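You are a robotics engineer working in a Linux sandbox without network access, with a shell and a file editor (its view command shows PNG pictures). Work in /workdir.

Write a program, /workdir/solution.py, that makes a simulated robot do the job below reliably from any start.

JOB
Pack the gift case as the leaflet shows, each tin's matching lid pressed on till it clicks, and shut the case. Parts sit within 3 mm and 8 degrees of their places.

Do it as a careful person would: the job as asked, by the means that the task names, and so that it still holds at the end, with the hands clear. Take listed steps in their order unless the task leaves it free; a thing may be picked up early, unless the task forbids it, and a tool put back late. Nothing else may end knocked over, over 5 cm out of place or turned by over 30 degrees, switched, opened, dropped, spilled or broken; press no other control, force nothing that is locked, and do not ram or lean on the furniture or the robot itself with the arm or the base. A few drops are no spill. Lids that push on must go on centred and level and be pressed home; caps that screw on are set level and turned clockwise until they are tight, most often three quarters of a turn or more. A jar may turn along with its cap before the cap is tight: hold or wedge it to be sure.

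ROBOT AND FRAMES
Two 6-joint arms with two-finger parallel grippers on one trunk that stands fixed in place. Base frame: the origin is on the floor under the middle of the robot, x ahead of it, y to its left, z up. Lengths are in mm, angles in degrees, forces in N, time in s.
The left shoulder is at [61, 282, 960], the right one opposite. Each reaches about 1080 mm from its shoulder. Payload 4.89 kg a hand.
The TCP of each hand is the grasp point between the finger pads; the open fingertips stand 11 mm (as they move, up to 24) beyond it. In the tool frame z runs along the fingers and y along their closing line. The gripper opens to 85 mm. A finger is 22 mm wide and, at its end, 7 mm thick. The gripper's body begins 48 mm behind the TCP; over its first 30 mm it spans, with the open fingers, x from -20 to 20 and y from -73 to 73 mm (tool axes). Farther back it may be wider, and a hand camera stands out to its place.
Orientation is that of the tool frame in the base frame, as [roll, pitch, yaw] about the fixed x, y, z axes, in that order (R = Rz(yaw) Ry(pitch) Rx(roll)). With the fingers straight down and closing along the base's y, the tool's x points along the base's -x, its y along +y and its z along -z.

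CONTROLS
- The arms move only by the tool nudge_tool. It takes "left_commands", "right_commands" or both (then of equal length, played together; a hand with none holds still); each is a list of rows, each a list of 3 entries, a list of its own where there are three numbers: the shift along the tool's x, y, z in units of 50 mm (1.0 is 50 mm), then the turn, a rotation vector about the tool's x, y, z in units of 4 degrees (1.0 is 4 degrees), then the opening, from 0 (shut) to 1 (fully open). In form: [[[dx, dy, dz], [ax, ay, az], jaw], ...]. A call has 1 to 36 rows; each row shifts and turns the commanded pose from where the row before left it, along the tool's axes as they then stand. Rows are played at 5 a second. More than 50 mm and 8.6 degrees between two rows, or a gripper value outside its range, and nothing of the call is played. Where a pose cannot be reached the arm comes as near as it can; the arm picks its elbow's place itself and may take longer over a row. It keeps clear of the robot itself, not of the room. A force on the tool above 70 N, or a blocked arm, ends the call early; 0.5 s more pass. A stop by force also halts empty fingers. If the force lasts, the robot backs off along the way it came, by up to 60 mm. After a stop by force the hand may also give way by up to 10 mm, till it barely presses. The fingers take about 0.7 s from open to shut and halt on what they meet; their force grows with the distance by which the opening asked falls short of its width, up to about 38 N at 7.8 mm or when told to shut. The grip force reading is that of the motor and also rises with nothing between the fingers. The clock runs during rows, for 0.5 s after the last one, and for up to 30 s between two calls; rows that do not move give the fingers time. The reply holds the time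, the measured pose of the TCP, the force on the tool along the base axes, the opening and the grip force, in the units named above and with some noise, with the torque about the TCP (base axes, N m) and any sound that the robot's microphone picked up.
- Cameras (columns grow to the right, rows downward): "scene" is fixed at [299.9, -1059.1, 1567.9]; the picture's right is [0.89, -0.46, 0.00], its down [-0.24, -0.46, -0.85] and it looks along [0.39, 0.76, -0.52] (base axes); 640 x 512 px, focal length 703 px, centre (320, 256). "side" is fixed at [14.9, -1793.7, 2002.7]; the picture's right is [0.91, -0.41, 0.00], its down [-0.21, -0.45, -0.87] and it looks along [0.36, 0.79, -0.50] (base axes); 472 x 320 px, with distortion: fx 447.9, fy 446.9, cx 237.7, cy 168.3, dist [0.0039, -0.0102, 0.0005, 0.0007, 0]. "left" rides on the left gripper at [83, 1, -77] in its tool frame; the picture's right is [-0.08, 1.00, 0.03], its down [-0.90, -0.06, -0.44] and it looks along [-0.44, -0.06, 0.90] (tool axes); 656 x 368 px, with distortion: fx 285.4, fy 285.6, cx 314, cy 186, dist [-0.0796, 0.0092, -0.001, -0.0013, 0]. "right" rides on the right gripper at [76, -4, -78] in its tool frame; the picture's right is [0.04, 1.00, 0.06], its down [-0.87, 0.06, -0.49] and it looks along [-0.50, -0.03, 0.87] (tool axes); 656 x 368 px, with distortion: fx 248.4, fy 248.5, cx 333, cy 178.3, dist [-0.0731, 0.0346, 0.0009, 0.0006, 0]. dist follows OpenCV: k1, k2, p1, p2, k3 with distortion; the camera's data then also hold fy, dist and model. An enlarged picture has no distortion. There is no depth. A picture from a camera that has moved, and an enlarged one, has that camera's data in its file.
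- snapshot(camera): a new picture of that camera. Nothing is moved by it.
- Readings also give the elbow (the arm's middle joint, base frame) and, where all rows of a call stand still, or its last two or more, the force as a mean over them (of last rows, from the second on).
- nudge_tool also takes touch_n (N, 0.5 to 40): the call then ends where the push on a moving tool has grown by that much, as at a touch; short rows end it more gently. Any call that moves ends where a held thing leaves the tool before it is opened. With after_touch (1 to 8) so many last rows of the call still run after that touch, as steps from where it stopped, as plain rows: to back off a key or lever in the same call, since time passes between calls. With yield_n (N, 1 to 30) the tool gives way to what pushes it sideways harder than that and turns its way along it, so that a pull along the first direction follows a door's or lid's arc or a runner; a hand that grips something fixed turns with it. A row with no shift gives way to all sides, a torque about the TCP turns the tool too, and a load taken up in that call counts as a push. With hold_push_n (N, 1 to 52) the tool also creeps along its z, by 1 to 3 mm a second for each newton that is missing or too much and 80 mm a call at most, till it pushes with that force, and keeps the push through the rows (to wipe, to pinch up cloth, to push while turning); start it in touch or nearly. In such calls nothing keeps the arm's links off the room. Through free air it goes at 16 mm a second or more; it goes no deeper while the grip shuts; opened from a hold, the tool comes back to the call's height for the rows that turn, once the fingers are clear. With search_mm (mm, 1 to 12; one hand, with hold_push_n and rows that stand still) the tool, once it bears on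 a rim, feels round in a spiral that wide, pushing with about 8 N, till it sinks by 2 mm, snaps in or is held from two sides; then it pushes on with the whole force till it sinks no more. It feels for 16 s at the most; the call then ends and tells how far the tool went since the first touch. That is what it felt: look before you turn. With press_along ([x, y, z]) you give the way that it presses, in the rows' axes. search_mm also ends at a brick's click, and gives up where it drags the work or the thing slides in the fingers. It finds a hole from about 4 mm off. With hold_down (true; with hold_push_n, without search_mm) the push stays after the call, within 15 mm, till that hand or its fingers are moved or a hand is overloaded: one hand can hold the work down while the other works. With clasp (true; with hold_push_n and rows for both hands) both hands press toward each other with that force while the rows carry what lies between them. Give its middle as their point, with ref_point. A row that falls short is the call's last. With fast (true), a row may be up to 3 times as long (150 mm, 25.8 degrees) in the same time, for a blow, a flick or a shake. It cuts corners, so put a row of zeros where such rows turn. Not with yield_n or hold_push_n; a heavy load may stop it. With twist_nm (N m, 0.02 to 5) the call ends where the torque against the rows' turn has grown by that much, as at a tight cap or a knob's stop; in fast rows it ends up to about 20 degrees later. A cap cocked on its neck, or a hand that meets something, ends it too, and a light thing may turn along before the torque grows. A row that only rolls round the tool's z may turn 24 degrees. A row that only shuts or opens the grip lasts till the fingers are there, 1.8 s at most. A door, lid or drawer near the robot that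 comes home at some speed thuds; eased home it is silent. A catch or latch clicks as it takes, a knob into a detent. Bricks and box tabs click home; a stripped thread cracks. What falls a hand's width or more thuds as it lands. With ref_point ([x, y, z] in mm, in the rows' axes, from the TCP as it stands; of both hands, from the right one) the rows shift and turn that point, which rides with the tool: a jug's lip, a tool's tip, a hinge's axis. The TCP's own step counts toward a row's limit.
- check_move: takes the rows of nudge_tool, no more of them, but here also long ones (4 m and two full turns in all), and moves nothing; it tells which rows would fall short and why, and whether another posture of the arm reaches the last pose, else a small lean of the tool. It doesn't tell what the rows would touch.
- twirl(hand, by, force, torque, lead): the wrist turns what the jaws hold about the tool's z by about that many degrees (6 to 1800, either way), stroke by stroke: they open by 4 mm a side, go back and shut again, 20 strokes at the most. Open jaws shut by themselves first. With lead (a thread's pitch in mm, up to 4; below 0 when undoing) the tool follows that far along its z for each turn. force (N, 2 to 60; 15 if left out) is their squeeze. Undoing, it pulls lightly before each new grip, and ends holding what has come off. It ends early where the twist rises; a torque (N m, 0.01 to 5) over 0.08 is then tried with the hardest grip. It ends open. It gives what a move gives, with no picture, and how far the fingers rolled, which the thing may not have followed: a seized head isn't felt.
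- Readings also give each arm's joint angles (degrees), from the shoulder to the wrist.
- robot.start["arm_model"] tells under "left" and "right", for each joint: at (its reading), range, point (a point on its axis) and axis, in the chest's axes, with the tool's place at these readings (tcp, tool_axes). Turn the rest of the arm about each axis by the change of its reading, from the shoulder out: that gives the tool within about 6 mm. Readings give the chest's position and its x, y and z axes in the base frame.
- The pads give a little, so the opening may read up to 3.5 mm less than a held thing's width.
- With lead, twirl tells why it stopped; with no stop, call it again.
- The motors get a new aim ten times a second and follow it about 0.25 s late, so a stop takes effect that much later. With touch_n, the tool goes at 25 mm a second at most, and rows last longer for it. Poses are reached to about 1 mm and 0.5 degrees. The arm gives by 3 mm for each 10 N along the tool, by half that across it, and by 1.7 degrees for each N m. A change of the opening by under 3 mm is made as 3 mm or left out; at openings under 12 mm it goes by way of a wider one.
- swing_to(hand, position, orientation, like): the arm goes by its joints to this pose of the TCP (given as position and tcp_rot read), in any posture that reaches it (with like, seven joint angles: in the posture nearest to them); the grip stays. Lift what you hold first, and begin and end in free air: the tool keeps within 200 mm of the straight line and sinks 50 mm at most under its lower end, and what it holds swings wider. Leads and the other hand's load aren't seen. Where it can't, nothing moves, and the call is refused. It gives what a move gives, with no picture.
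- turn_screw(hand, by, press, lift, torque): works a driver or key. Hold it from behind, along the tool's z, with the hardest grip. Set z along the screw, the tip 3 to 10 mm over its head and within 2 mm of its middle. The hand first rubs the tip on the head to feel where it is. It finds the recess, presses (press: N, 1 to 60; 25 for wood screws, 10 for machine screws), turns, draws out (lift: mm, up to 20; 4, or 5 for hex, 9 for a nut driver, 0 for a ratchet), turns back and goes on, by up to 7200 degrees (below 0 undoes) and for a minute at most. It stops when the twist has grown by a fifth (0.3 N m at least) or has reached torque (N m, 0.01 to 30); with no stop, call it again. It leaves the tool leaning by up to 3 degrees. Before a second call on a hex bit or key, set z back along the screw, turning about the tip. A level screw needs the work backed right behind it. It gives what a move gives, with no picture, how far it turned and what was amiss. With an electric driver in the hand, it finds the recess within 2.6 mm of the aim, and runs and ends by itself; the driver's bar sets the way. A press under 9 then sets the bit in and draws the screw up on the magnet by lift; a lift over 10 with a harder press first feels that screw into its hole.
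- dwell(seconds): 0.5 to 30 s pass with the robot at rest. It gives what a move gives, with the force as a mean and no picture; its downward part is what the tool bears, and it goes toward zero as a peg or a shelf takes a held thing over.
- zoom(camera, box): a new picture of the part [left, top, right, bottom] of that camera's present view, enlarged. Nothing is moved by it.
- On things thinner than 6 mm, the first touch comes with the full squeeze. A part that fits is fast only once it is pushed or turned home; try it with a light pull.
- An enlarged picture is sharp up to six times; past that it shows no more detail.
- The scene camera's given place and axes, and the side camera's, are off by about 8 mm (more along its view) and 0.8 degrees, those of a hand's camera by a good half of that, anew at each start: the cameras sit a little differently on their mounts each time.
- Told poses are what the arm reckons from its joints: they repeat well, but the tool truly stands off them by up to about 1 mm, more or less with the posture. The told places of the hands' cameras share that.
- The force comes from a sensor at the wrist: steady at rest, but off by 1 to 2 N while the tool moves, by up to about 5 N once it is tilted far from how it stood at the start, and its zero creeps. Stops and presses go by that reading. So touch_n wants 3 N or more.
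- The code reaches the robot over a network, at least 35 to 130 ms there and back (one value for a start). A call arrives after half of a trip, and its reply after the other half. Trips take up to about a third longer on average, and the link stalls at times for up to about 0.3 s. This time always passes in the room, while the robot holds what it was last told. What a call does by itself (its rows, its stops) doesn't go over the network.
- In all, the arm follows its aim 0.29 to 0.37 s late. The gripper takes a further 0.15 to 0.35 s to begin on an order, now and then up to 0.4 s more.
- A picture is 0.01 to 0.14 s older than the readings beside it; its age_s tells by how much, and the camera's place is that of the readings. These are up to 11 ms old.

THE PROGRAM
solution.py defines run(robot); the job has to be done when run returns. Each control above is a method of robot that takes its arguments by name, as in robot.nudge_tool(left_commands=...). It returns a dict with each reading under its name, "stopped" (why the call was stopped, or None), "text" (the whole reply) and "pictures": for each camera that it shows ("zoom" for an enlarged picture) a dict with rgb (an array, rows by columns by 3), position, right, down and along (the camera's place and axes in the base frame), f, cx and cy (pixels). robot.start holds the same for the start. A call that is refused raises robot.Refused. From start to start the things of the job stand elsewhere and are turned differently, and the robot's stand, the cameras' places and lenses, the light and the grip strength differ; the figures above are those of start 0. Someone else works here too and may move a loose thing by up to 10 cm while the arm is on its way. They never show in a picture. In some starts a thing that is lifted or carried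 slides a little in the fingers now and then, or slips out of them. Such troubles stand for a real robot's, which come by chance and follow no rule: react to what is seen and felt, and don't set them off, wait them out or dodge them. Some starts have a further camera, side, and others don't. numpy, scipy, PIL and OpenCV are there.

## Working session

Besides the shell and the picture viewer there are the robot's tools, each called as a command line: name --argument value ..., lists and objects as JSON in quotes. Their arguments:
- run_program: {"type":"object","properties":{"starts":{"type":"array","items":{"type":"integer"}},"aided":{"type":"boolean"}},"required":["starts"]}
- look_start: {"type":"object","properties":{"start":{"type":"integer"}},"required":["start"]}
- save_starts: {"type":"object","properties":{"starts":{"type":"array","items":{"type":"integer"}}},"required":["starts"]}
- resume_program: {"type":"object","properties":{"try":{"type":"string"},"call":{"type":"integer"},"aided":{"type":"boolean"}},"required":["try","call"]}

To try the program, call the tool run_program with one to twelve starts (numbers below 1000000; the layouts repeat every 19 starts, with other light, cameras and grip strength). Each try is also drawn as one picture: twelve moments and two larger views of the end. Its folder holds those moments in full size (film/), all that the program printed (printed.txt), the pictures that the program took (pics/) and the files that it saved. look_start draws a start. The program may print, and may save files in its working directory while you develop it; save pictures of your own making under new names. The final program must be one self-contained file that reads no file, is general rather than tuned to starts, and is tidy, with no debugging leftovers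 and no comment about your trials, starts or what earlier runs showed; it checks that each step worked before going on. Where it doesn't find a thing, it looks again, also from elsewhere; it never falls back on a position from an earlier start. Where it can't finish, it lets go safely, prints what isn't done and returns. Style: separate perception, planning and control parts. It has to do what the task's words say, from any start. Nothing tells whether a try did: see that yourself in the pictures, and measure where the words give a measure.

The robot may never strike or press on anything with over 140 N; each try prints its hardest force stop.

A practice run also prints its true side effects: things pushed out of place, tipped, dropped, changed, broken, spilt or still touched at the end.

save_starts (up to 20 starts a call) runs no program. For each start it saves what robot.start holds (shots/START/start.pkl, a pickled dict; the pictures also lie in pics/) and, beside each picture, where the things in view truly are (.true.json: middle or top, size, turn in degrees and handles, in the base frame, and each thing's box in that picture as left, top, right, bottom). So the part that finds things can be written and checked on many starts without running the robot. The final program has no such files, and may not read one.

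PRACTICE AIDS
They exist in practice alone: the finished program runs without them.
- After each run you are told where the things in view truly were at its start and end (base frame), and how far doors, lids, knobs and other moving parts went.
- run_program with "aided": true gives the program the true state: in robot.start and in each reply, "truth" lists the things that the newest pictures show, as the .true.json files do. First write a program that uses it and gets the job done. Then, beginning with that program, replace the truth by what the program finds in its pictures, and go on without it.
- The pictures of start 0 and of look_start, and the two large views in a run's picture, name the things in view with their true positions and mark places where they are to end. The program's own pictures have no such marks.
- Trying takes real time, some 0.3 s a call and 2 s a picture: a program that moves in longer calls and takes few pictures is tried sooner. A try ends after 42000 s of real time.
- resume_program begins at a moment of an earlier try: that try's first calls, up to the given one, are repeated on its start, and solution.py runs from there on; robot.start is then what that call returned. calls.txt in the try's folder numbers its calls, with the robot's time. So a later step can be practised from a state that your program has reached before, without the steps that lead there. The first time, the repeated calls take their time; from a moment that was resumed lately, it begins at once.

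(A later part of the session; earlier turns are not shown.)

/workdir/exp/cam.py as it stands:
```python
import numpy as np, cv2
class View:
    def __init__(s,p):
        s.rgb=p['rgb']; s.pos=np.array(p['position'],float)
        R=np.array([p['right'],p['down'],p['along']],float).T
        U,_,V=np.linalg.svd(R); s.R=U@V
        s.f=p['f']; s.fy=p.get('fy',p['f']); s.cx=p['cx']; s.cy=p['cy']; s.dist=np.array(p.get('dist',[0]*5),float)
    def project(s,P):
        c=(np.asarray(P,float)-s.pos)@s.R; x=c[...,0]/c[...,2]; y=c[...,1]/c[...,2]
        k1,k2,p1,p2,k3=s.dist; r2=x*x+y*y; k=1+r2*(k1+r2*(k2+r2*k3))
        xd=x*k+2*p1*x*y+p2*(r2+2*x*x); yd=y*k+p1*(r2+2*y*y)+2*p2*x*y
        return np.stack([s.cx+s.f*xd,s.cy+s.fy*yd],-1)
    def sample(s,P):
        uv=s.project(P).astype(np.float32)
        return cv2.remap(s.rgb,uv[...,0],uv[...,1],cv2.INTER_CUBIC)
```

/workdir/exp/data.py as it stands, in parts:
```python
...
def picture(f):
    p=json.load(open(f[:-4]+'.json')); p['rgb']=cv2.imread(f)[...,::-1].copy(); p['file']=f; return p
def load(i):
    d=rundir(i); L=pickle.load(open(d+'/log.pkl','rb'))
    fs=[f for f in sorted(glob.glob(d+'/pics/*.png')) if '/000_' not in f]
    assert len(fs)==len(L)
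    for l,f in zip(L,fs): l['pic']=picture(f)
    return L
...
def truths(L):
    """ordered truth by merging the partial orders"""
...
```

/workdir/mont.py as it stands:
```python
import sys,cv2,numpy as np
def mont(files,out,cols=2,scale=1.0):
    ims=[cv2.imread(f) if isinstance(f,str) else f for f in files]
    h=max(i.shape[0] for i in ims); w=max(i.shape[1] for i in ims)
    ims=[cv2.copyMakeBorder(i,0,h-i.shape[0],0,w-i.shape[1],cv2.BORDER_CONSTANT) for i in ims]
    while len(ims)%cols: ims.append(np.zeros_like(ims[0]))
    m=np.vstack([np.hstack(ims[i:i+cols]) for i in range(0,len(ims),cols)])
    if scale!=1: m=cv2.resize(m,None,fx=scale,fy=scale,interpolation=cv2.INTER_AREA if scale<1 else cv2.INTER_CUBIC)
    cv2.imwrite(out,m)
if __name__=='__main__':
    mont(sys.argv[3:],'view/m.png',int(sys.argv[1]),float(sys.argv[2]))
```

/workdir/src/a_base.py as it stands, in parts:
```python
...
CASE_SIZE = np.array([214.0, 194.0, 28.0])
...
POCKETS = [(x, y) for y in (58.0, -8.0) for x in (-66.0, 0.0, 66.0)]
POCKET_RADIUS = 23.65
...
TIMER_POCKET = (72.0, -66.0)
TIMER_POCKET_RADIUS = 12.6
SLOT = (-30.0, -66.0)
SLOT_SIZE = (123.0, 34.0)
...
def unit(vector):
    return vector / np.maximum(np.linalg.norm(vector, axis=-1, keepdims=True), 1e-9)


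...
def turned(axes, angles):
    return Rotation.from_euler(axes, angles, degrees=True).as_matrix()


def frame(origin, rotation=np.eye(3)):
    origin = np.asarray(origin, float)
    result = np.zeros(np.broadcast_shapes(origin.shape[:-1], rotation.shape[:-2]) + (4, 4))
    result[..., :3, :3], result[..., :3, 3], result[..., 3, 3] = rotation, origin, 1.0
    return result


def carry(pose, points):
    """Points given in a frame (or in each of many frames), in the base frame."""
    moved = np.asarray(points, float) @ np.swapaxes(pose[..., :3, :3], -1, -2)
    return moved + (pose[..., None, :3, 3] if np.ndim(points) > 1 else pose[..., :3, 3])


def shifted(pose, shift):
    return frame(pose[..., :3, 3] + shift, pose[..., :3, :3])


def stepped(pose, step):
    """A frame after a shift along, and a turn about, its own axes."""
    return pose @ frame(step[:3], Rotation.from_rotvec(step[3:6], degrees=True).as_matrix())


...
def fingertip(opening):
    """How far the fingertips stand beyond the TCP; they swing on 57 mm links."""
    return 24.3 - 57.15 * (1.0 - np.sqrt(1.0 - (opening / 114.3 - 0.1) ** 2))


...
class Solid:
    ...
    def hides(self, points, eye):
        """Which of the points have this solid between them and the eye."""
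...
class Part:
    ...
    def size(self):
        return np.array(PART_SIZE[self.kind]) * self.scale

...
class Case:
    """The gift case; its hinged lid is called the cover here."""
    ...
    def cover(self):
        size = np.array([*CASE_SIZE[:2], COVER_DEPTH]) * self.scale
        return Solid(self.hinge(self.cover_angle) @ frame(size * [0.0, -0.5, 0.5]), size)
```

View /workdir/view/m.png

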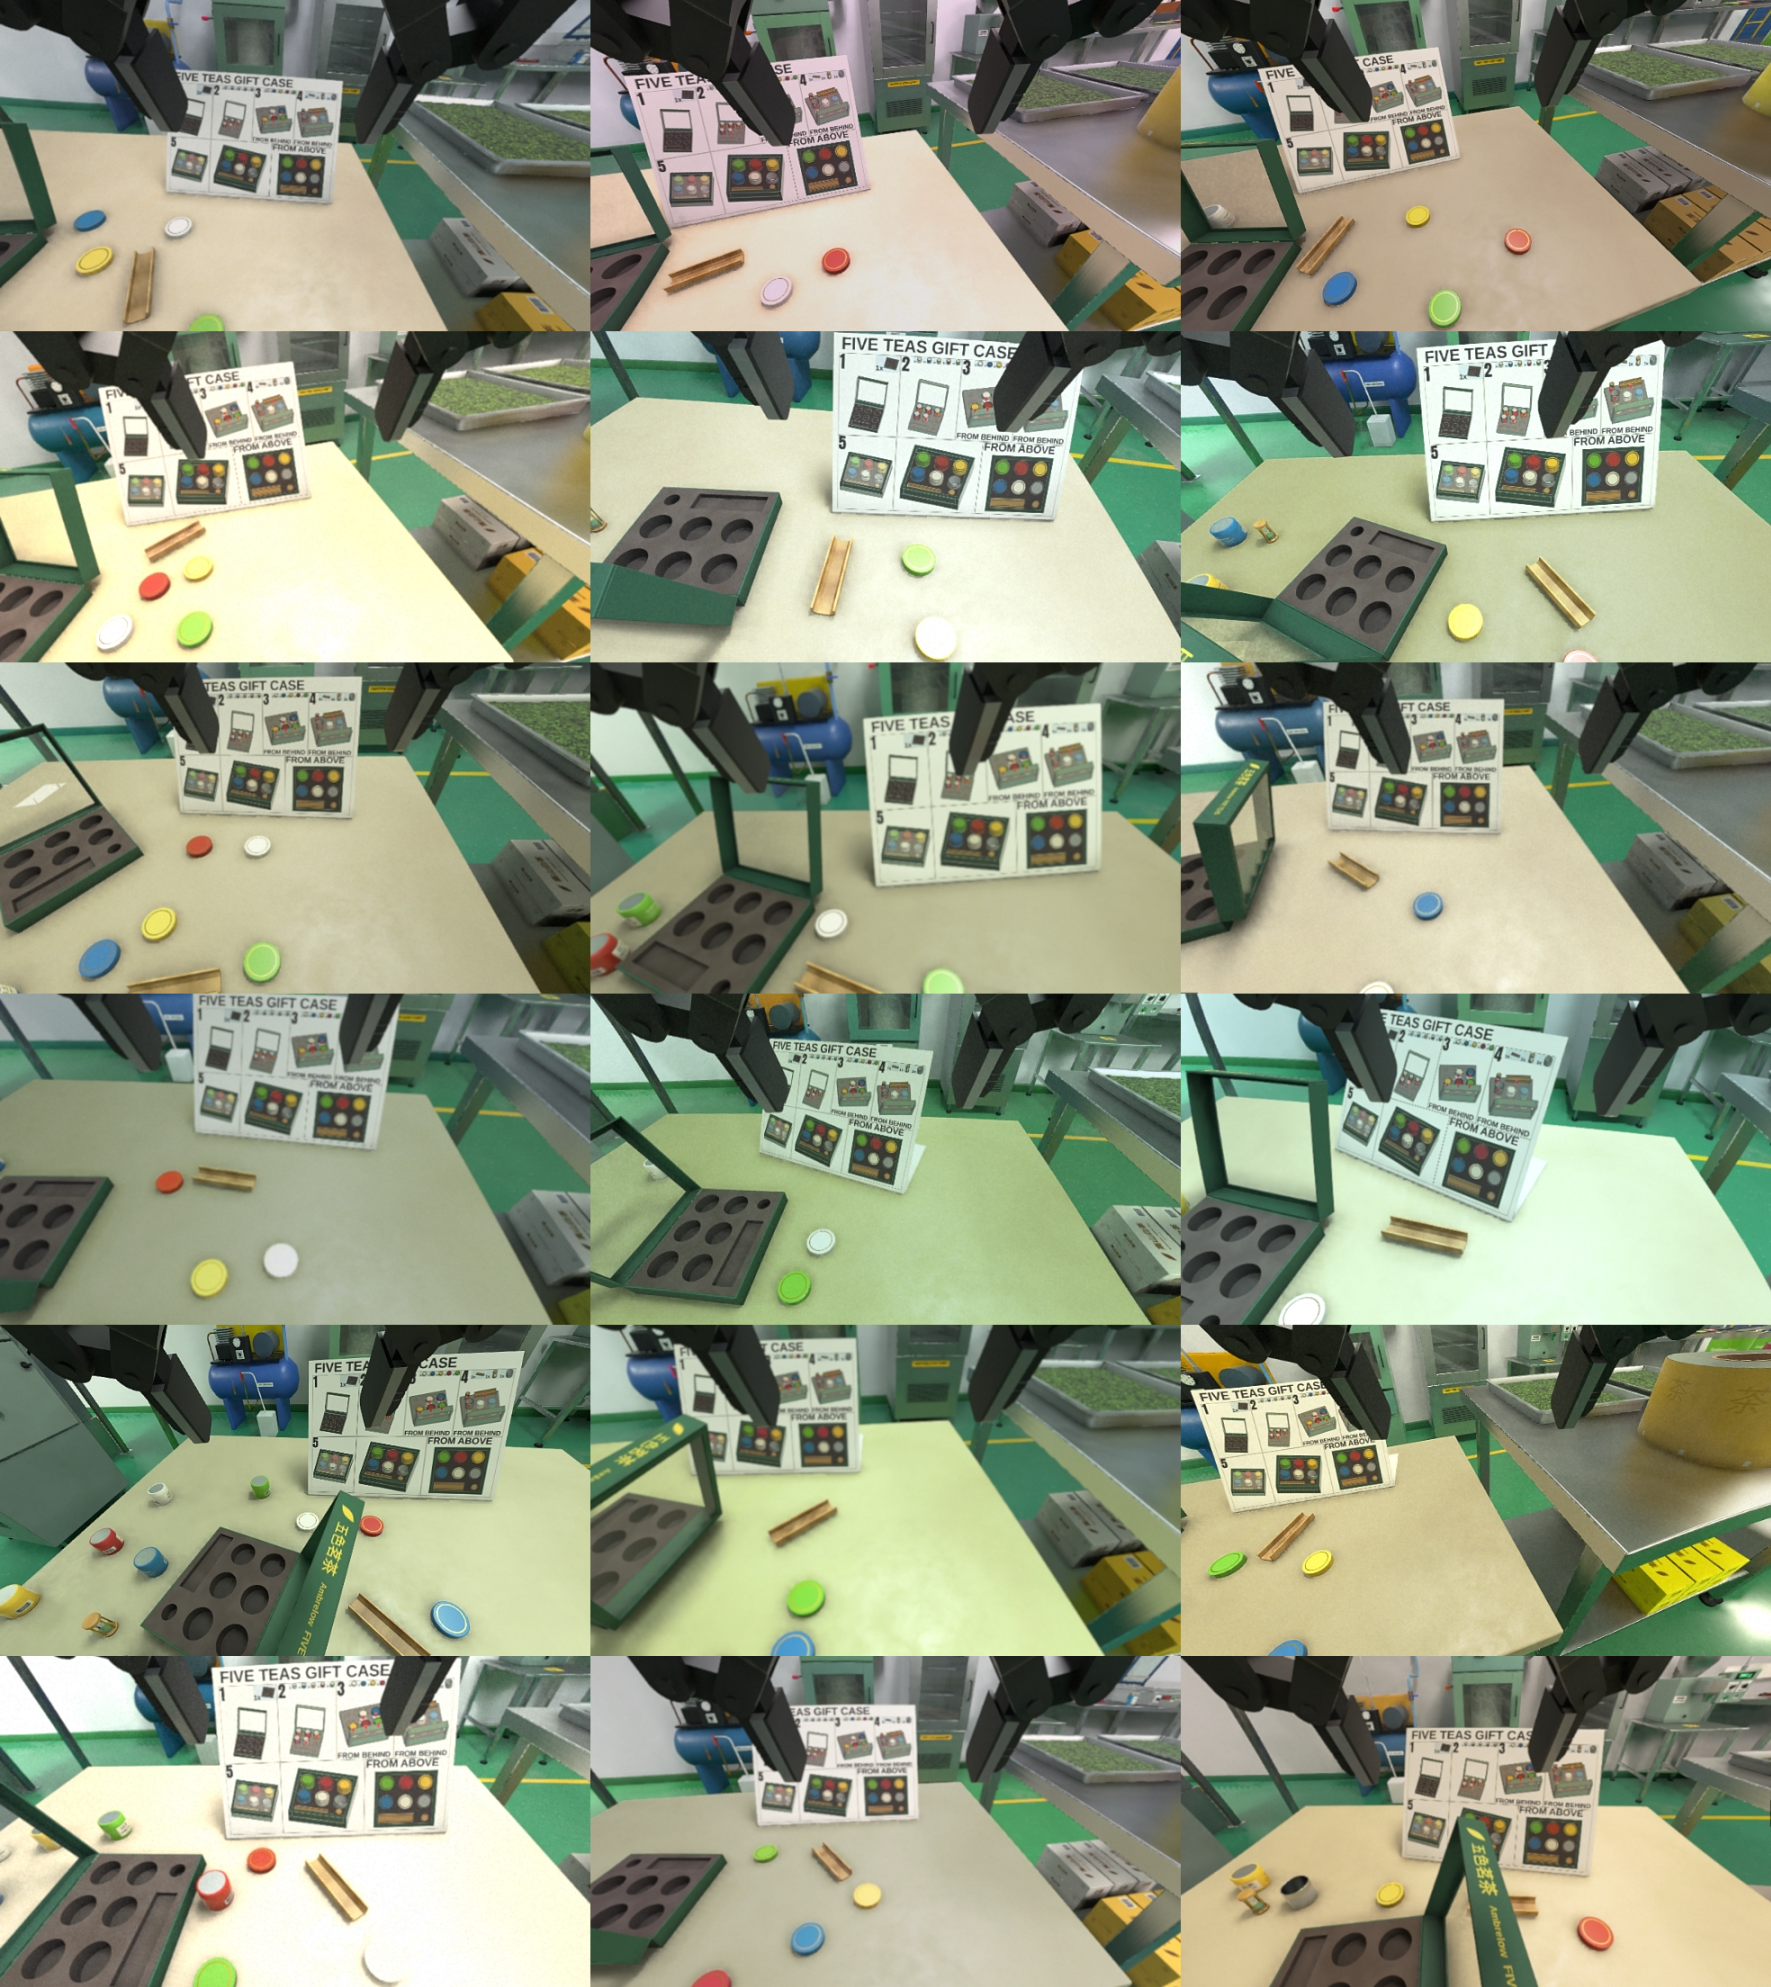

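```bash
cd /workdir && python - <<'EOF'
import sys; sys.path[:0]=['exp','.']
import data,mont,cv2,numpy as np
from cam import View
ims=[]
for i in (0,3,7,15,10):
    L=data.load(i); T=data.truths(L)
    for k in ('white tin','red tin','steel infuser','sand timer','white lid','yellow lid','bamboo scoop'):
        c=np.array(T[k]['centre'])
        l=min([l for l in L if l['tag']=='close'],key=lambda l:np.linalg.norm(l['tool'][:3,3]-c))
        v=View(l['pic']); uv=v.project(c); d=np.linalg.norm(c-v.pos); w=v.f*(75 if 'scoop' in k else 45)/d
        M=np.array([[w/130,0,uv[0]-w],[0,w/130,uv[1]-w]])
        ims.append(cv2.warpAffine(v.rgb[...,::-1].copy(),M,(260,260),flags=cv2.INTER_CUBIC|cv2.WARP_INVERSE_MAP))
mont.mont(ims,'view/m.png',7,1)
EOF
ls runs/00[3-7]*/pics/*.png | grep -v 000_ | tr '\n' ' '
```

```text
runs/003_start3/pics/002_zoom.png runs/003_start3/pics/005_zoom.png runs/003_start3/pics/007_zoom.png runs/003_start3/pics/009_zoom.png runs/003_start3/pics/010_right.png runs/003_start3/pics/014_right.png runs/003_start3/pics/015_zoom.png runs/003_start3/pics/016_zoom.png runs/003_start3/pics/019_left.png runs/003_start3/pics/021_left.png runs/003_start3/pics/022_zoom.png runs/003_start3/pics/025_left.png runs/003_start3/pics/027_left.png runs/004_start3/pics/001_zoom.png runs/004_start3/pics/002_zoom.png runs/004_start3/pics/003_zoom.png runs/004_start3/pics/004_zoom.png runs/004_start3/pics/005_zoom.png runs/004_start3/pics/006_zoom.png runs/004_start3/pics/007_zoom.png runs/004_start3/pics/012_left.png runs/004_start3/pics/016_left.png runs/004_start3/pics/021_left.png runs/004_start3/pics/026_left.png runs/004_start3/pics/031_left.png runs/004_start3/pics/036_left.png runs/004_start3/pics/041_left.png runs/004_start3/pics/042_zoom.png runs/004_start3/pics/045_left.png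 runs/004_start3/pics/046_zoom.png runs/004_start3/pics/050_left.png runs/004_start3/pics/051_zoom.png runs/004_start3/pics/055_left.png runs/004_start3/pics/056_zoom.png runs/004_start3/pics/057_zoom.png runs/004_start3/pics/058_zoom.png runs/004_start3/pics/063_right.png runs/004_start3/pics/064_zoom.png runs/004_start3/pics/068_right.png runs/004_start3/pics/069_zoom.png runs/005_start3/pics/053_scene.png runs/005_start3/pics/055_scene.png runs/005_start3/pics/058_left.png runs/005_start3/pics/067_right.png runs/005_start3/pics/068_zoom.png runs/005_start3/pics/070_right.png runs/005_start3/pics/074_right.png runs/005_start3/pics/075_scene.png runs/005_start3/pics/077_scene.png runs/005_start3/pics/092_scene.png runs/005_start3/pics/096_right.png runs/006_start3/pics/008_scene.png runs/006_start3/pics/010_scene.png runs/006_start3/pics/013_left.png runs/006_start3/pics/021_zoom.png runs/006_start3/pics/023_right.png runs/006_start3/pics/025_right.png runs/006_start3/pics/026_scene.png runs/006_start3/pics/028_scene.png runs/006_start3/pics/047_scene.png runs/006_start3/pics/051_right.png runs/007_start9/pics/006_scene.png runs/007_start9/pics/008_scene.png runs/007_start9/pics/010_scene.png runs/007_start9/pics/012_scene.png runs/007_start9/pics/014_scene.png runs/007_start9/pics/016_scene.png runs/007_start9/pics/018_scene.png runs/007_start9/pics/020_scene.png runs/007_start9/pics/022_scene.png runs/007_start9/pics/024_scene.png runs/007_start9/pics/026_scene.png runs/007_start9/pics/028_scene.png runs/007_start9/pics/030_scene.png runs/007_start9/pics/032_scene.png runs/007_start9/pics/034_scene.png runs/007_start9/pics/036_scene.png runs/007_start9/pics/038_scene.png runs/007_start9/pics/040_scene.png runs/007_start9/pics/042_scene.png runs/007_start9/pics/044_scene.png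 runs/007_start9/pics/046_scene.png runs/007_start9/pics/047_left.png 
```

View /workdir/view/m.png

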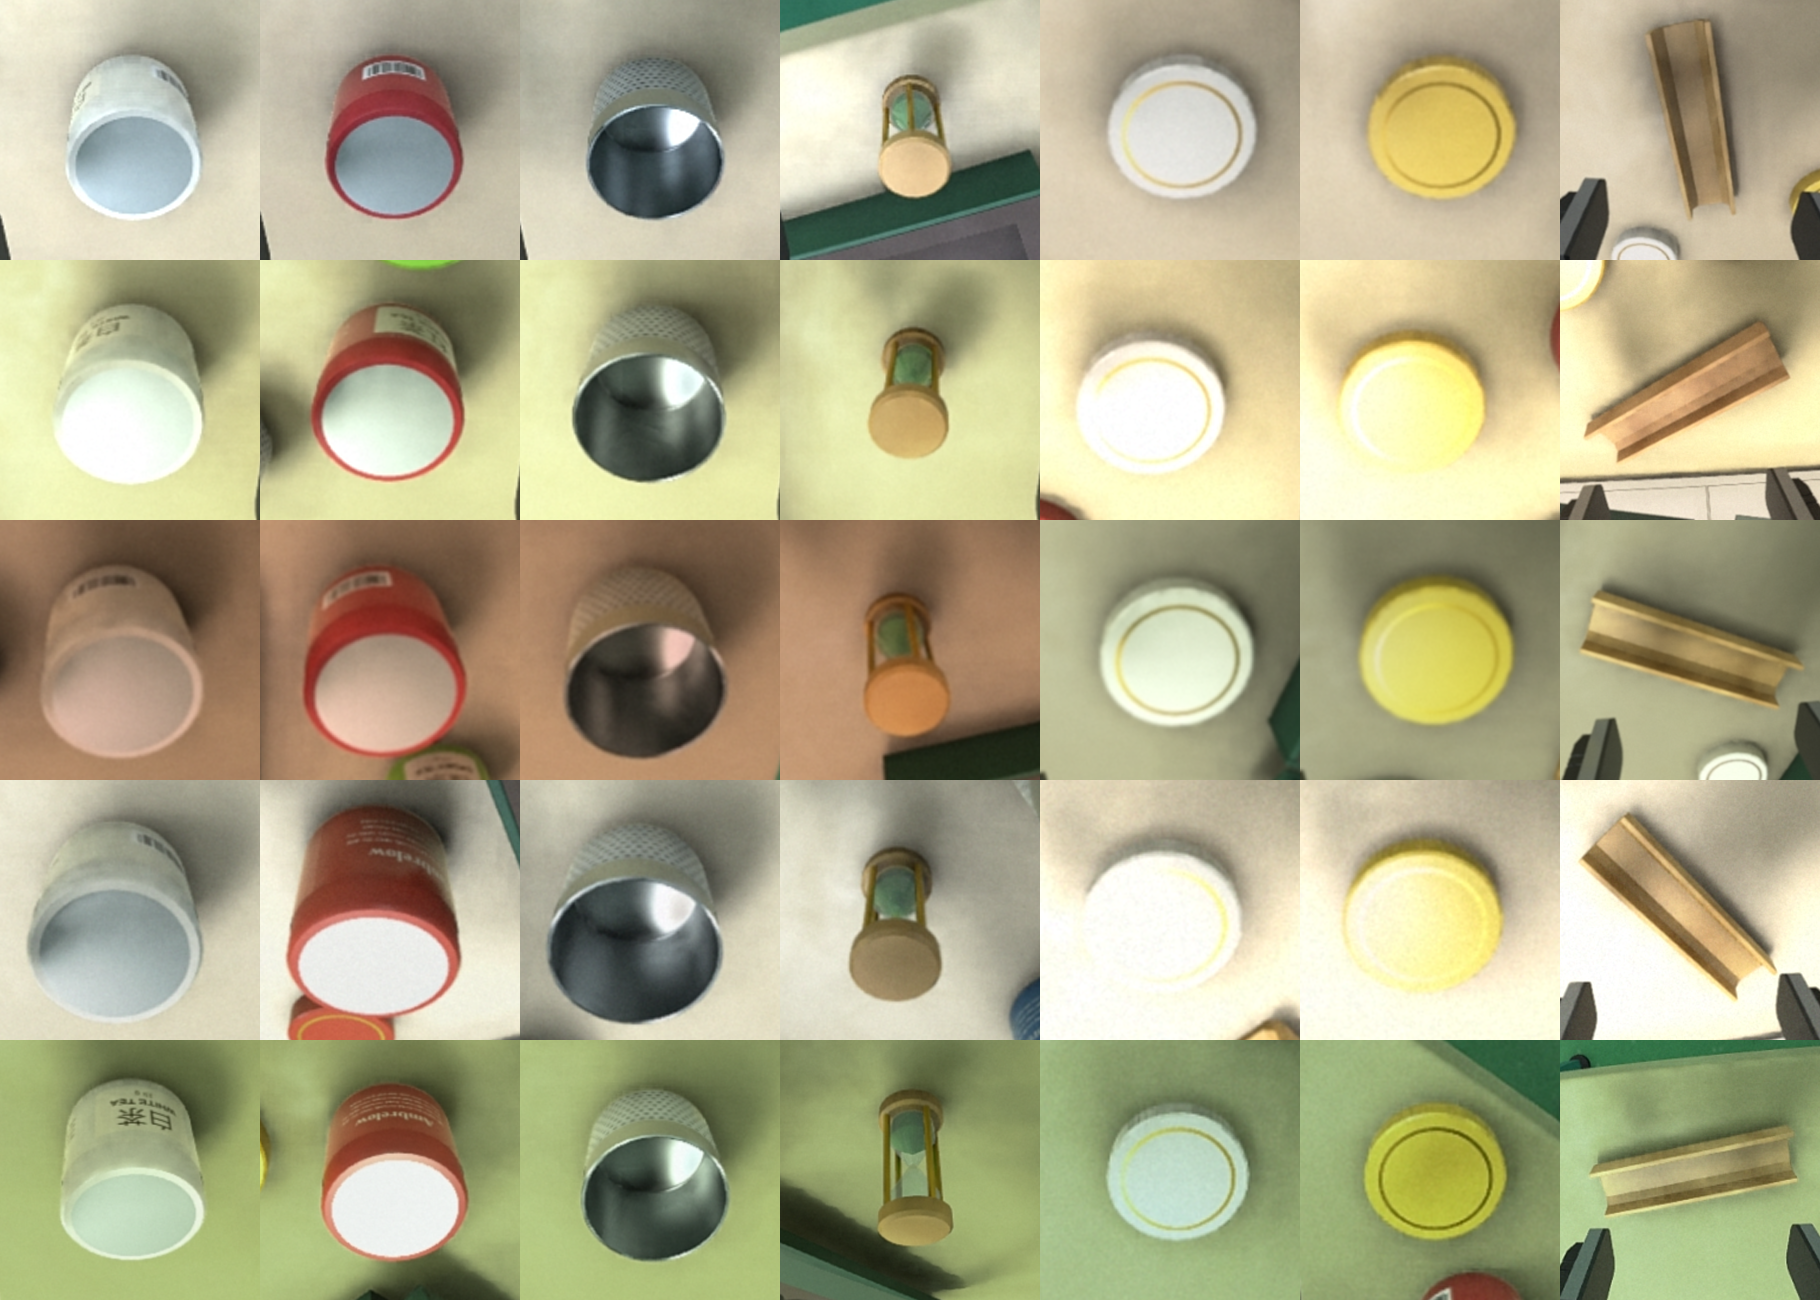

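```bash
cd /workdir && python mont.py 3 0.9 runs/004_start3/pics/0{42,46,51,56,64,69}_zoom.png runs/005_start3/pics/068_zoom.png runs/006_start3/pics/0{13_left,21_zoom,23_right,25_right,51_right}.png
```

```text
(no output)
```

View /workdir/view/m.png

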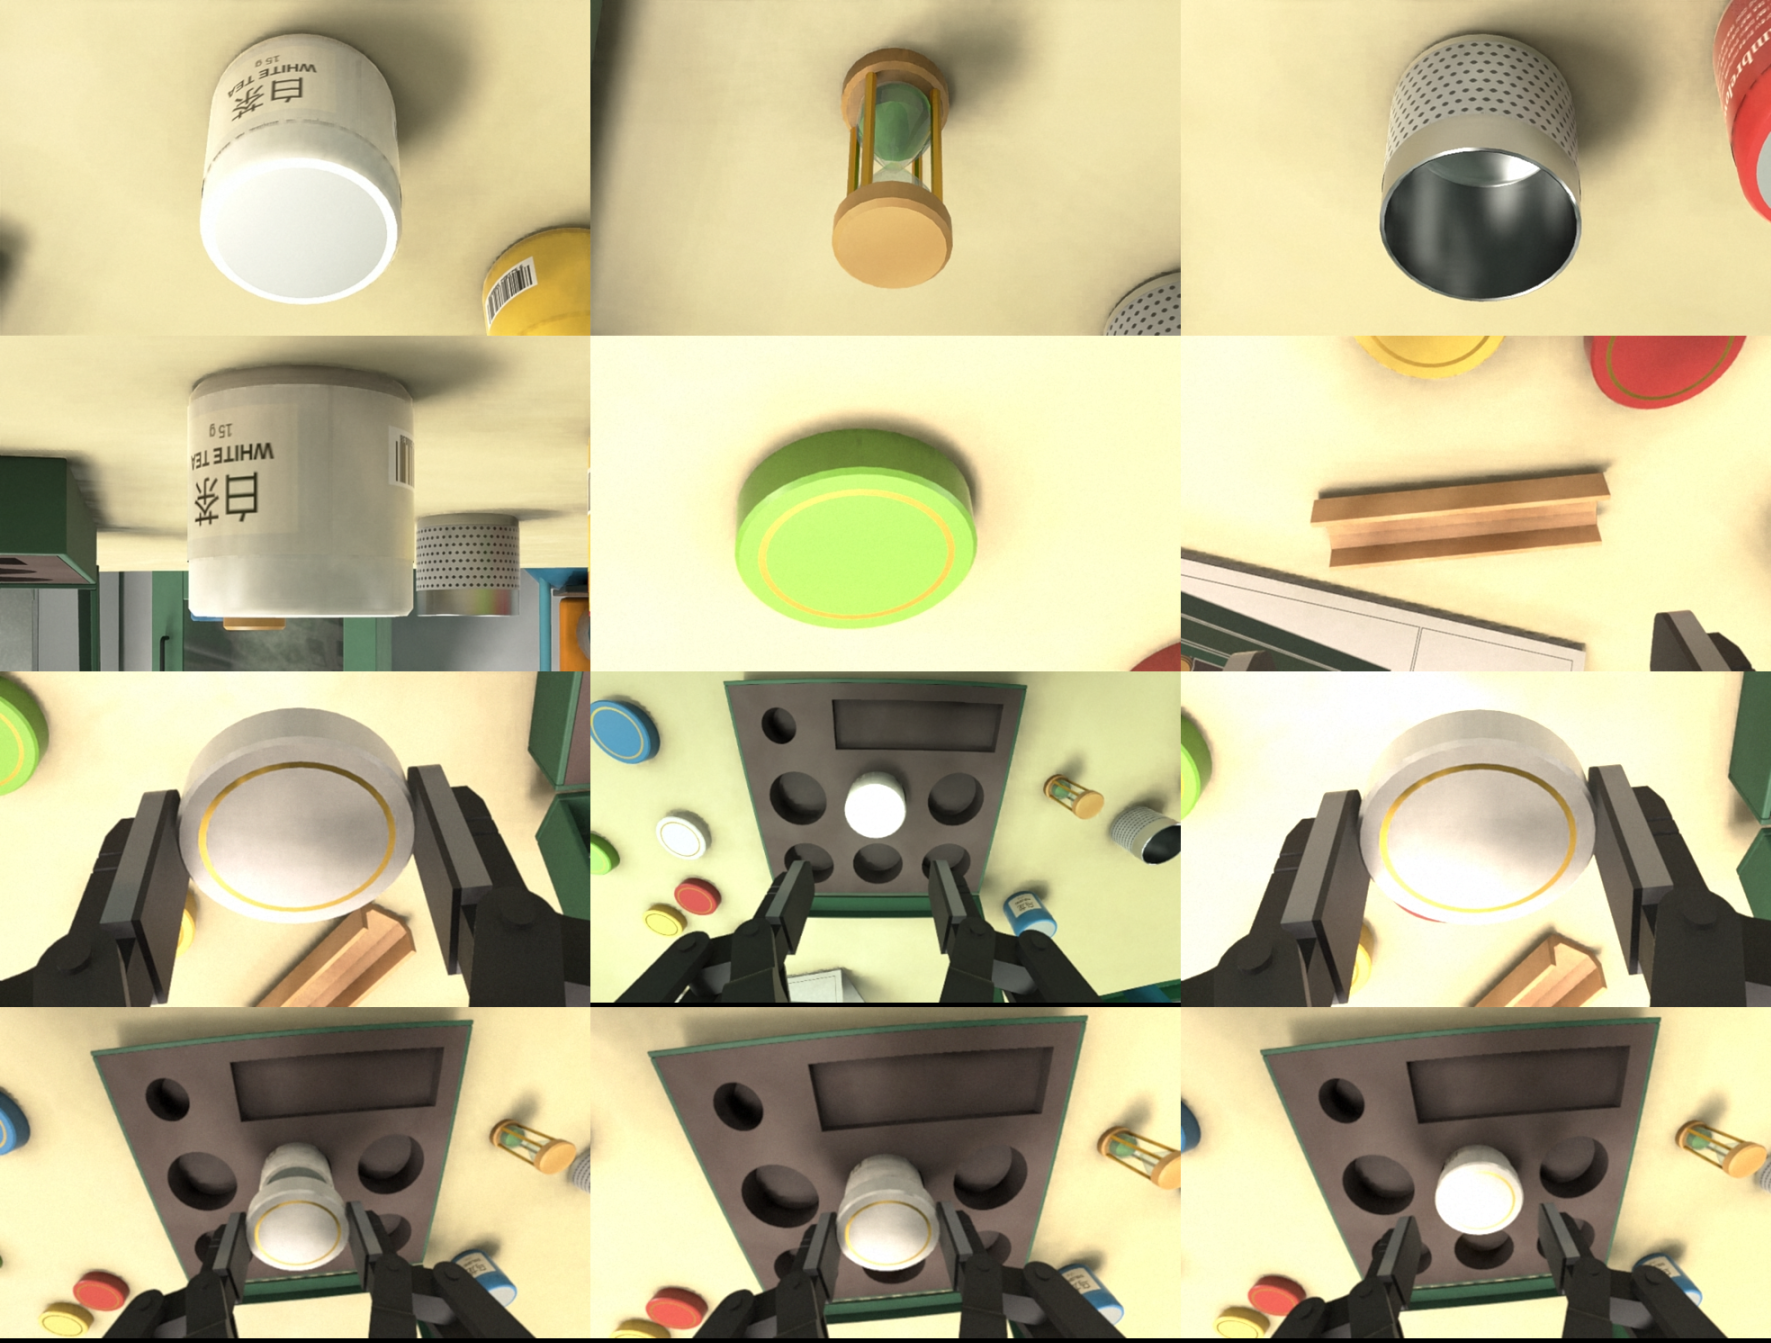

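```bash
cd /workdir && cat > src/b_view.py <<'EOF'
# =============================================================================
# Perception
# =============================================================================


def camera_frame(picture):
    axes = np.array([picture["right"], picture["down"], picture["along"]], float).T
    return frame(picture["position"], Rotation.from_matrix(axes).as_matrix())


def sample(image, pixels, interpolation=cv2.INTER_LINEAR):
    grid = np.asarray(pixels, np.float32).reshape(-1, pixels.shape[-2], 2)
    return cv2.remap(image, grid, None, interpolation).reshape(pixels.shape[:-1] + image.shape[2:])


class View:
    """A picture with its camera and its edges.

    mount is the camera's offset from its told place, shared by all its pictures;
    fingers are clouds of points whose hulls block the sight.
    """

    def __init__(self, picture, mount=np.zeros(6), fingers=()):
        self.rgb = np.asarray(picture["rgb"], np.float32)
        self.told, self.mount = camera_frame(picture), mount
        self.focal = np.float32([picture["f"], picture.get("fy", picture["f"])])
        self.centre = np.float32([picture["cx"], picture["cy"]])
        self.distortion = np.float32(picture.get("dist", np.zeros(5)))
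        blocked = np.pad(np.zeros(np.array(self.rgb.shape[:2]) - 2, np.uint8), 1, constant_values=1)
        for cloud in fingers:
            cv2.fillConvexPoly(blocked, cv2.convexHull(self.project(cloud).astype(np.int32)), 1)
        self.open = 1.0 - cv2.dilate(blocked, np.ones((5, 5))).astype(np.float32)

        # Edges are kept as vectors at twice the gradient's angle, so that their sign does not matter.
        tones = cv2.GaussianBlur(np.sqrt(self.rgb + 10.0), (0, 0), 0.7)
        gradient = cv2.Scharr(tones, -1, 1, 0) + 1j * cv2.Scharr(tones, -1, 0, 1)
        doubled = np.sum(gradient ** 2, axis=2)
        strength = np.sqrt(np.abs(doubled)) + 1e-6
        grain = 2.0 * np.percentile(strength[strength > 0.01], 40) + 1.0
        self.edges = np.dstack([doubled.real, doubled.imag]) * (self.open / strength / grain)[..., None]
        self.clear_edges = self.edges / np.sqrt(1.0 + (strength / grain) ** 2)[..., None]
        self.blurred = {}

    @property
    def pose(self):
        return stepped(self.told, self.mount)

    @property
    def eye(self):
        return self.pose[:3, 3]

    def pixels(self, points):
        """Where points given in the camera's frame lie in the picture."""
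        depth = np.maximum(points[..., 2], 1.0)
        x, y = points[..., 0] / depth, points[..., 1] / depth
        k1, k2, p1, p2, k3 = self.distortion
        r2 = np.minimum(x * x + y * y, 3.0)
        gain = 1.0 + r2 * (k1 + r2 * (k2 + r2 * k3)) + 2.0 * (p1 * y + p2 * x)
        return np.stack([x * gain + p2 * r2, y * gain + p1 * r2], -1) * self.focal + self.centre

    def project(self, points):
        return self.pixels(carry(np.linalg.inv(self.pose), points))

    def pixels_per_mm(self, point):
        return self.focal[0] / max((point - self.eye) @ self.pose[:3, 2], 50.0)

    def soft_edges(self, blur):
        """Edges spread over some pixels, and as a third channel where the sight is free."""
        blur = max(1, round(blur))
        if blur not in self.blurred:
            spread = cv2.GaussianBlur(self.clear_edges, (0, 0), blur) * np.hypot(1.0, blur / 1.5)
            self.blurred[blur] = np.dstack([spread, self.open]).astype(np.float32)
        return self.blurred[blur]

    def sees(self, points, solids=()):
        seen = sample(self.open, self.project(points)) > 0.99
        for solid in solids:
            seen &= ~solid.hides(points, self.eye)
        return seen


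# An outline is an array of short pieces of edge, each given by its two ends.

def chain(corners, spacing=4.0):
    corners = np.asarray(corners, float)
    lines = [np.linspace(a, b, int(np.linalg.norm(b - a) / spacing) + 2) for a, b in zip(corners, corners[1:])]
    return np.concatenate([np.stack([line[:-1], line[1:]], 1) for line in lines])


def rectangle(size, z, middle=(0.0, 0.0), spacing=8.0):
    corners = np.array([(1, 1), (1, -1), (-1, -1), (-1, 1), (1, 1)]) * np.asarray(size[:2]) / 2 + middle
    return chain(np.column_stack([corners, np.full(5, z)]), spacing)


def ring(radius, z, middle=(0.0, 0.0), count=32):
    angles = (np.arange(count)[:, None] + [-0.05, 0.05]) * 2 * np.pi / count
    return np.stack([radius * np.cos(angles), radius * np.sin(angles), 0.0 * angles], -1) + [*middle, z]


def drum(radius, low, high, eye):
    """The edges of a cylinder that show from the eye."""
    facing = ring(1.0, 0.0).mean(1) @ eye > radius
    pieces = [ring(radius, high)[facing | (eye[2] > high)], ring(radius, low)[facing | (eye[2] < low)]]
    away = np.hypot(eye[0], eye[1])
    if away > radius:
        for angle in np.arctan2(eye[1], eye[0]) + np.arccos(radius / away) * np.array([-1, 1]):
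            x, y = radius * np.cos(angle), radius * np.sin(angle)
            pieces.append(chain([(x, y, low), (x, y, high)], 4.0 * np.linalg.norm(eye) / away))
    return np.concatenate(pieces)


def crossing(ends):
    """Middles, normals and doubled normals of pieces of edge in a picture."""
    along = unit(ends[:, 1] - ends[:, 0])
    x, y = -along[:, 1], along[:, 0]
    return ends.mean(1), np.column_stack([x, y]), np.column_stack([x * x - y * y, 2 * x * y])


def nearest_edges(view, outline, tolerance):
    """For an outline in the camera's frame: the edge found beside each piece, its normal and its weight."""
    middle, normal, doubled = crossing(view.pixels(outline))
    tolerance = np.maximum(tolerance * view.focal[0] / np.maximum(outline[:, 0, 2], 50.0), 1.0)
    offsets = np.arange(-1.0, 1.001, 1 / 24) * 2.5 * tolerance[:, None]
    across = sample(view.edges, middle[:, None] + offsets[..., None] * normal[:, None], cv2.INTER_CUBIC)
    profile = np.maximum(np.einsum("nkc,nc->nk", across, doubled), 0.0)
    before, here, after = profile[:, :-2], profile[:, 1:-1], profile[:, 2:]
    peaks = here * ((here > before) & (here >= after))
    rows = np.arange(len(outline))
    best = rows, np.argmax(peaks / (peaks + 2.0) * np.exp(-0.5 * (offsets[:, 1:-1] / tolerance[:, None]) ** 2), 1)
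    between = 0.5 * (after - before)[best] / np.maximum((2 * here - before - after)[best], 1e-6)
    offset = offsets[:, 1:-1][best] + np.clip(between, -0.5, 0.5) * (offsets[:, 1] - offsets[:, 0])
    weight = peaks[best] ** 2 / (peaks[best] ** 2 + 1.0) / (1.0 + (1.5 * offset / tolerance) ** 2)
    return middle + offset[:, None] * normal, normal / tolerance[:, None], weight


def fit(views, outlines, placements, spread, tolerance):
    """Find the parameters that lay the outlines on the views' edges.

    placements(parameters) gives the frame of each outline in its view's camera;
    spread tells how far from zero each parameter is expected to be.
    """
    def middles(scaled):
        return np.concatenate([view.pixels(carry(place, outline.mean(1)))
                               for view, outline, place in zip(views, outlines, placements(scaled * spread))])

    scaled = np.zeros(len(spread))
    for width in [*np.geomspace(tolerance, 0.4, 7), 0.4, 0.4]:
        found = [nearest_edges(view, carry(place, outline), width)
                 for view, outline, place in zip(views, outlines, placements(scaled * spread))]
        target, normal, weight = (np.concatenate(column) for column in zip(*found))
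        now = middles(scaled)
        slopes = np.array([np.sum((middles(scaled + nudge) - now) * normal, 1) / 1e-3
                           for nudge in np.eye(len(scaled)) * 1e-3])
        misses = np.sum((target - now) * normal, 1)
        scaled += np.linalg.solve(slopes * weight @ slopes.T + np.eye(len(scaled)), slopes * weight @ misses - scaled)
    return scaled * spread


def scan(outline_from, poses, shifts, views, blur):
    """How well an outline matches the views at each of the poses after each of the shifts."""
    total, seen = np.zeros((2, len(poses), len(shifts)))
    for view in views:
        to_camera = np.linalg.inv(view.pose)
        edges = view.soft_edges(blur * view.pixels_per_mm(poses[0, :3, 3]))
        moves = (shifts @ to_camera[:3, :3].T).astype(np.float32)[:, None]
        for index, place in enumerate(to_camera @ poses):
            outline = carry(place, outline_from(np.linalg.inv(place)[:3, 3]))
            values = sample(edges, view.pixels(moves + outline.mean(1).astype(np.float32)))
            doubled = crossing(view.pixels(outline))[2]
            total[index] += (values[..., 0] @ doubled[:, 0] + values[..., 1] @ doubled[:, 1]) / len(outline)
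            seen[index] += values[..., 2].mean(1)
    return total / (seen + 0.3)


EOF
cat > exp/dev.py <<'EOF'
import sys,glob,time
sys.path[:0]=['/workdir/exp','/workdir']
import data,mont
for _f in sorted(glob.glob('/workdir/src/*.py')): exec(compile(open(_f).read(),_f,'exec'))
np.set_printoptions(precision=2,suppress=True,linewidth=200)
def true_case(T):
    c=T['case']; return Case(frame([*c['centre'][:2],c['foot_top_z'][1]],turned('z',c['yaw'])),(c['size'][0]+c['size'][1])/408)
def draw(view,outlines,k=2,box=None,col=(0,0,255)):
    im=cv2.resize(np.clip(view.rgb,0,255).astype(np.uint8)[...,::-1],None,fx=k,fy=k,interpolation=cv2.INTER_CUBIC)
    for o in outlines:
        if len(o)==0: continue
        for p in (view.project(o.mean(1) if o.ndim==3 else o)+0.5)*k-0.5:
            if np.abs(p).max()<1e4: cv2.circle(im,tuple(int(x) for x in np.round(p*16)),16,col,-1,cv2.LINE_AA,4)
    return im
def crop(view,outlines,centre,half,size=260):
    uv=view.project(np.asarray(centre,float)); w=view.pixels_per_mm(np.asarray(centre,float))*half; k=size/2/w
    M=np.array([[1/k,0,uv[0]-w],[0,1/k,uv[1]-w]])
    im=cv2.warpAffine(np.clip(view.rgb,0,255).astype(np.uint8)[...,::-1].copy(),M,(size,size),flags=cv2.INTER_CUBIC|cv2.WARP_INVERSE_MAP)
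    for o,col in zip(outlines,[(255,0,255),(255,255,0),(0,0,255)]*9):
        if len(o)==0: continue
        for p in (view.project(o.mean(1) if o.ndim==3 else o)-uv+w)*k:
            if np.abs(p).max()<1e4: cv2.circle(im,tuple(int(x) for x in np.round(p*16)),18,col,-1,cv2.LINE_AA,4)
    return im
EOF
cat > exp/t1.py <<'EOF'
from dev import *
def clouds(tool,w):
    inner,tip=w/2,fingertip(w); out=[]
    for s in (1,-1):
        out.append([(x,s*(inner+y),tip-z) for x in(-11,11) for y,z in((0,0),(7,0),(13,6),(15,38),(0,38))])
        out.append([(x,s*y,tip-z) for x in(-20,20) for y,z in((inner-1,39),(inner+28,33),(0.6*inner+55,67),(0.3*inner,70))])
    return [carry(tool,c) for c in out]
groups={'rim':rectangle(CASE_SIZE,0),'inner':rectangle(CASE_SIZE-4,0),'slot':rectangle(SLOT_SIZE,0,SLOT),'timer':ring(TIMER_POCKET_RADIUS,0,TIMER_POCKET,16)}
for k in('rim','inner'): g=groups[k]; groups[k]=g[g.mean(1)[:,1]<94]
for j,p in enumerate(POCKETS): groups[f'p{j}']=ring(POCKET_RADIUS,0,p,24)
O=np.concatenate(list(groups.values())); G=np.concatenate([[k]*len(g) for k,g in groups.items()])
def solve(i,tags=('survey','case'),use=None,extra=True):
    L=data.load(i); T=data.truths(L); case=true_case(T)
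    ls=[l for l in L if l['tag'] in tags]
    views=[View(l['pic'],np.zeros(6),clouds(l['tool'],l['opening'])) for l in ls]
    vis=[v.sees(carry(case.pose,O.mean(1)*case.scale),[case.cover()])&(G!='inner') for v in views]
    keep=[k for k in range(len(ls)) if vis[k].sum()>100]
    ls,views,vis=[[x[k] for k in keep] for x in(ls,views,vis)]
    outl=[O[m]*case.scale for m in vis]
    def pl(p):
        P=stepped(case.pose,p[:6])@np.diag([1+p[6]]*3+[1])
        return [np.linalg.inv(shifted(stepped(v.told,p[7:13] if l['side']=='left' else p[13:19]),p[19+3*k:22+3*k]))@P for k,(v,l) in enumerate(zip(views,ls))]
    spread=np.array([10,10,10,.01,.01,3,.03]+[3,3,3,.5,.5,.5]*2+[0.3]*3*len(ls))
    p=fit(views,outl,pl,spread,6.0)
    return case,ls,views,outl,vis,pl,p
if __name__=='__main__':
  ims=[]
  for i in range(19):
    t=time.time(); case,ls,views,outl,vis,pl,p=solve(i)
    res=[]
    for v,o,P in zip(views,outl,pl(p)):
        tg,n,w=nearest_edges(v,carry(P,o),0.4); r=np.sum((tg-v.pixels(carry(P,o.mean(1))))*unit(n),1); res.append((w.mean(),np.sqrt((w*r*r).sum()/w.sum())))
    print(i,len(ls),p[[0,1,2,5]],'s%.4f'%p[6],p[7:13],p[13:19],'nuis %.2f'%p[19:].std(),np.mean(res,0),'%.1fs'%(time.time()-t))
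EOF
cd exp && python t1.py
```

```text
0 17 [-0.58 -0.21  0.17 -0.33] s0.0010 [ 0.18 -1.12 -3.75 -0.28 -0.31 -0.07] [-3.35 -0.94  5.05 -0.28 -0.09  0.03] nuis 0.15 [0.8 0.3] 1.4s
1 17 [-0.07 -0.05  1.56  0.36] s0.0027 [ 3.93 -0.83 -2.11  0.13  0.16 -0.54] [-2.46 -2.64  7.18  0.13  0.58  0.1 ] nuis 0.23 [0.74 0.35] 1.4s
2 17 [-0.05  0.14  1.04  0.23] s-0.0001 [ 5.22 -5.19  1.9   0.04 -0.35  0.4 ] [ 3.98 -1.06  2.33 -0.26  0.12  0.56] nuis 0.11 [0.83 0.27] 1.3s
3 17 [-1.02  0.25  0.75 -0.46] s-0.0008 [ 2.58 -0.35  0.22 -0.62 -0.55 -0.08] [ 3.49 -2.33 -0.74 -0.27 -0.24  0.11] nuis 0.19 [0.56 0.47] 1.3s
4 14 [0.36 0.55 1.04 0.1 ] s-0.0052 [ 9.81 -3.97 -2.24  0.02 -0.46  0.27] [10.6   0.84  1.6  -0.44 -0.83  0.18] nuis 0.27 [0.57 0.5 ] 1.1s
5 15 [ 0.72  0.3  -1.34  0.41] s-0.0024 [ 5.18 -1.01 -1.36 -0.63  0.45 -0.03] [ 1.49  4.09 -2.45 -0.02  0.11 -0.57] nuis 0.18 [0.84 0.26] 1.2s
6 18 [ 0.57  0.55 -1.18 -0.06] s-0.0023 [ 5.08 -2.15 -3.28  0.01 -0.11 -0.31] [ 3.89 -1.75 -6.83 -0.22 -0.11 -0.18] nuis 0.11 [0.87 0.23] 1.4s
7 18 [ 0.1  -0.29  0.53 -0.41] s0.0000 [ 5.09 -2.31  8.09 -0.27 -0.29 -0.31] [-2.59 -2.23 -1.39 -0.42  0.11  0.04] nuis 0.23 [0.69 0.4 ] 1.4s
8 16 [0.4  0.69 0.45 0.02] s-0.0014 [ 1.54  2.77 -4.85  0.03 -0.29  0.09] [  0.5    0.79 -11.6   -0.08  -0.18  -0.15] nuis 0.17 [0.86 0.24] 1.2s
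9 17 [ 0.14 -0.14 -0.51 -0.23] s-0.0010 [3.01 2.61 2.   0.11 0.04 0.04] [-1.8  -3.36 -4.45  0.74  0.25  0.36] nuis 0.29 [0.86 0.24] 1.3s
10 16 [ 0.42 -0.55  0.89 -0.25] s0.0009 [-1.09  0.27  6.52 -0.05  0.41 -0.18] [-1.88 -0.42 -0.99  0.07 -0.05  0.24] nuis 0.11 [0.87 0.23] 1.2s
11 17 [ 0.25 -0.29 -0.65  0.15] s-0.0024 [-2.39 -3.48 -2.33 -0.1   0.11 -0.25] [ 1.09 -2.76 -8.19  0.11  0.16 -0.18] nuis 0.13 [0.81 0.29] 1.3s
12 17 [-1.08 -0.92  1.3   0.21] s-0.0006 [ 1.66 -5.18 10.26 -0.1  -0.26 -0.01] [-1.43  0.82 -3.51 -0.32 -0.02  0.04] nuis 0.17 [0.86 0.24] 1.3s
13 14 [-0.15  0.97  1.14  0.3 ] s-0.0043 [ 2.63  4.38 -4.42  0.36  0.65 -0.06] [ 1.25 -1.17 -1.52 -0.31 -0.43 -0.12] nuis 0.28 [0.86 0.24] 1.1s
14 15 [-0.29 -0.65 -1.39  0.49] s0.0001 [ 3.28  0.96  6.22 -0.23  0.2   0.14] [-5.07 -0.98  4.78 -0.63 -0.07 -0.01] nuis 0.17 [0.81 0.27] 1.2s
15 16 [-0.08  0.67  1.18 -0.36] s0.0010 [ 6.13 -0.51 10.86  0.13 -0.05 -0.21] [ 3.45 -2.9  -1.08 -0.33 -0.11 -0.04] nuis 0.22 [0.8  0.31] 1.3s
16 15 [-0.36 -0.01 -0.84 -0.23] s-0.0010 [ 3.29  0.5   9.18 -0.35 -0.13 -0.17] [ 0.37 -3.05 -3.57 -0.11 -0.1   0.21] nuis 0.12 [0.87 0.23] 1.2s
17 16 [-0.6   0.65 -0.78  0.44] s-0.0014 [ 3.9  -1.63 -5.21  0.01  0.34  0.26] [-0.3  -4.56 -2.37  0.14  0.28 -0.25] nuis 0.16 [0.88 0.23] 1.2s
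18 18 [-0.06 -0.36 -0.03 -0.45] s-0.0013 [ 2.56 -2.51 -5.59  0.45 -0.57 -0.48] [ 3.37 -1.13 -3.38  0.03 -0.4  -0.27] nuis 0.11 [0.87 0.23] 1.4s
```

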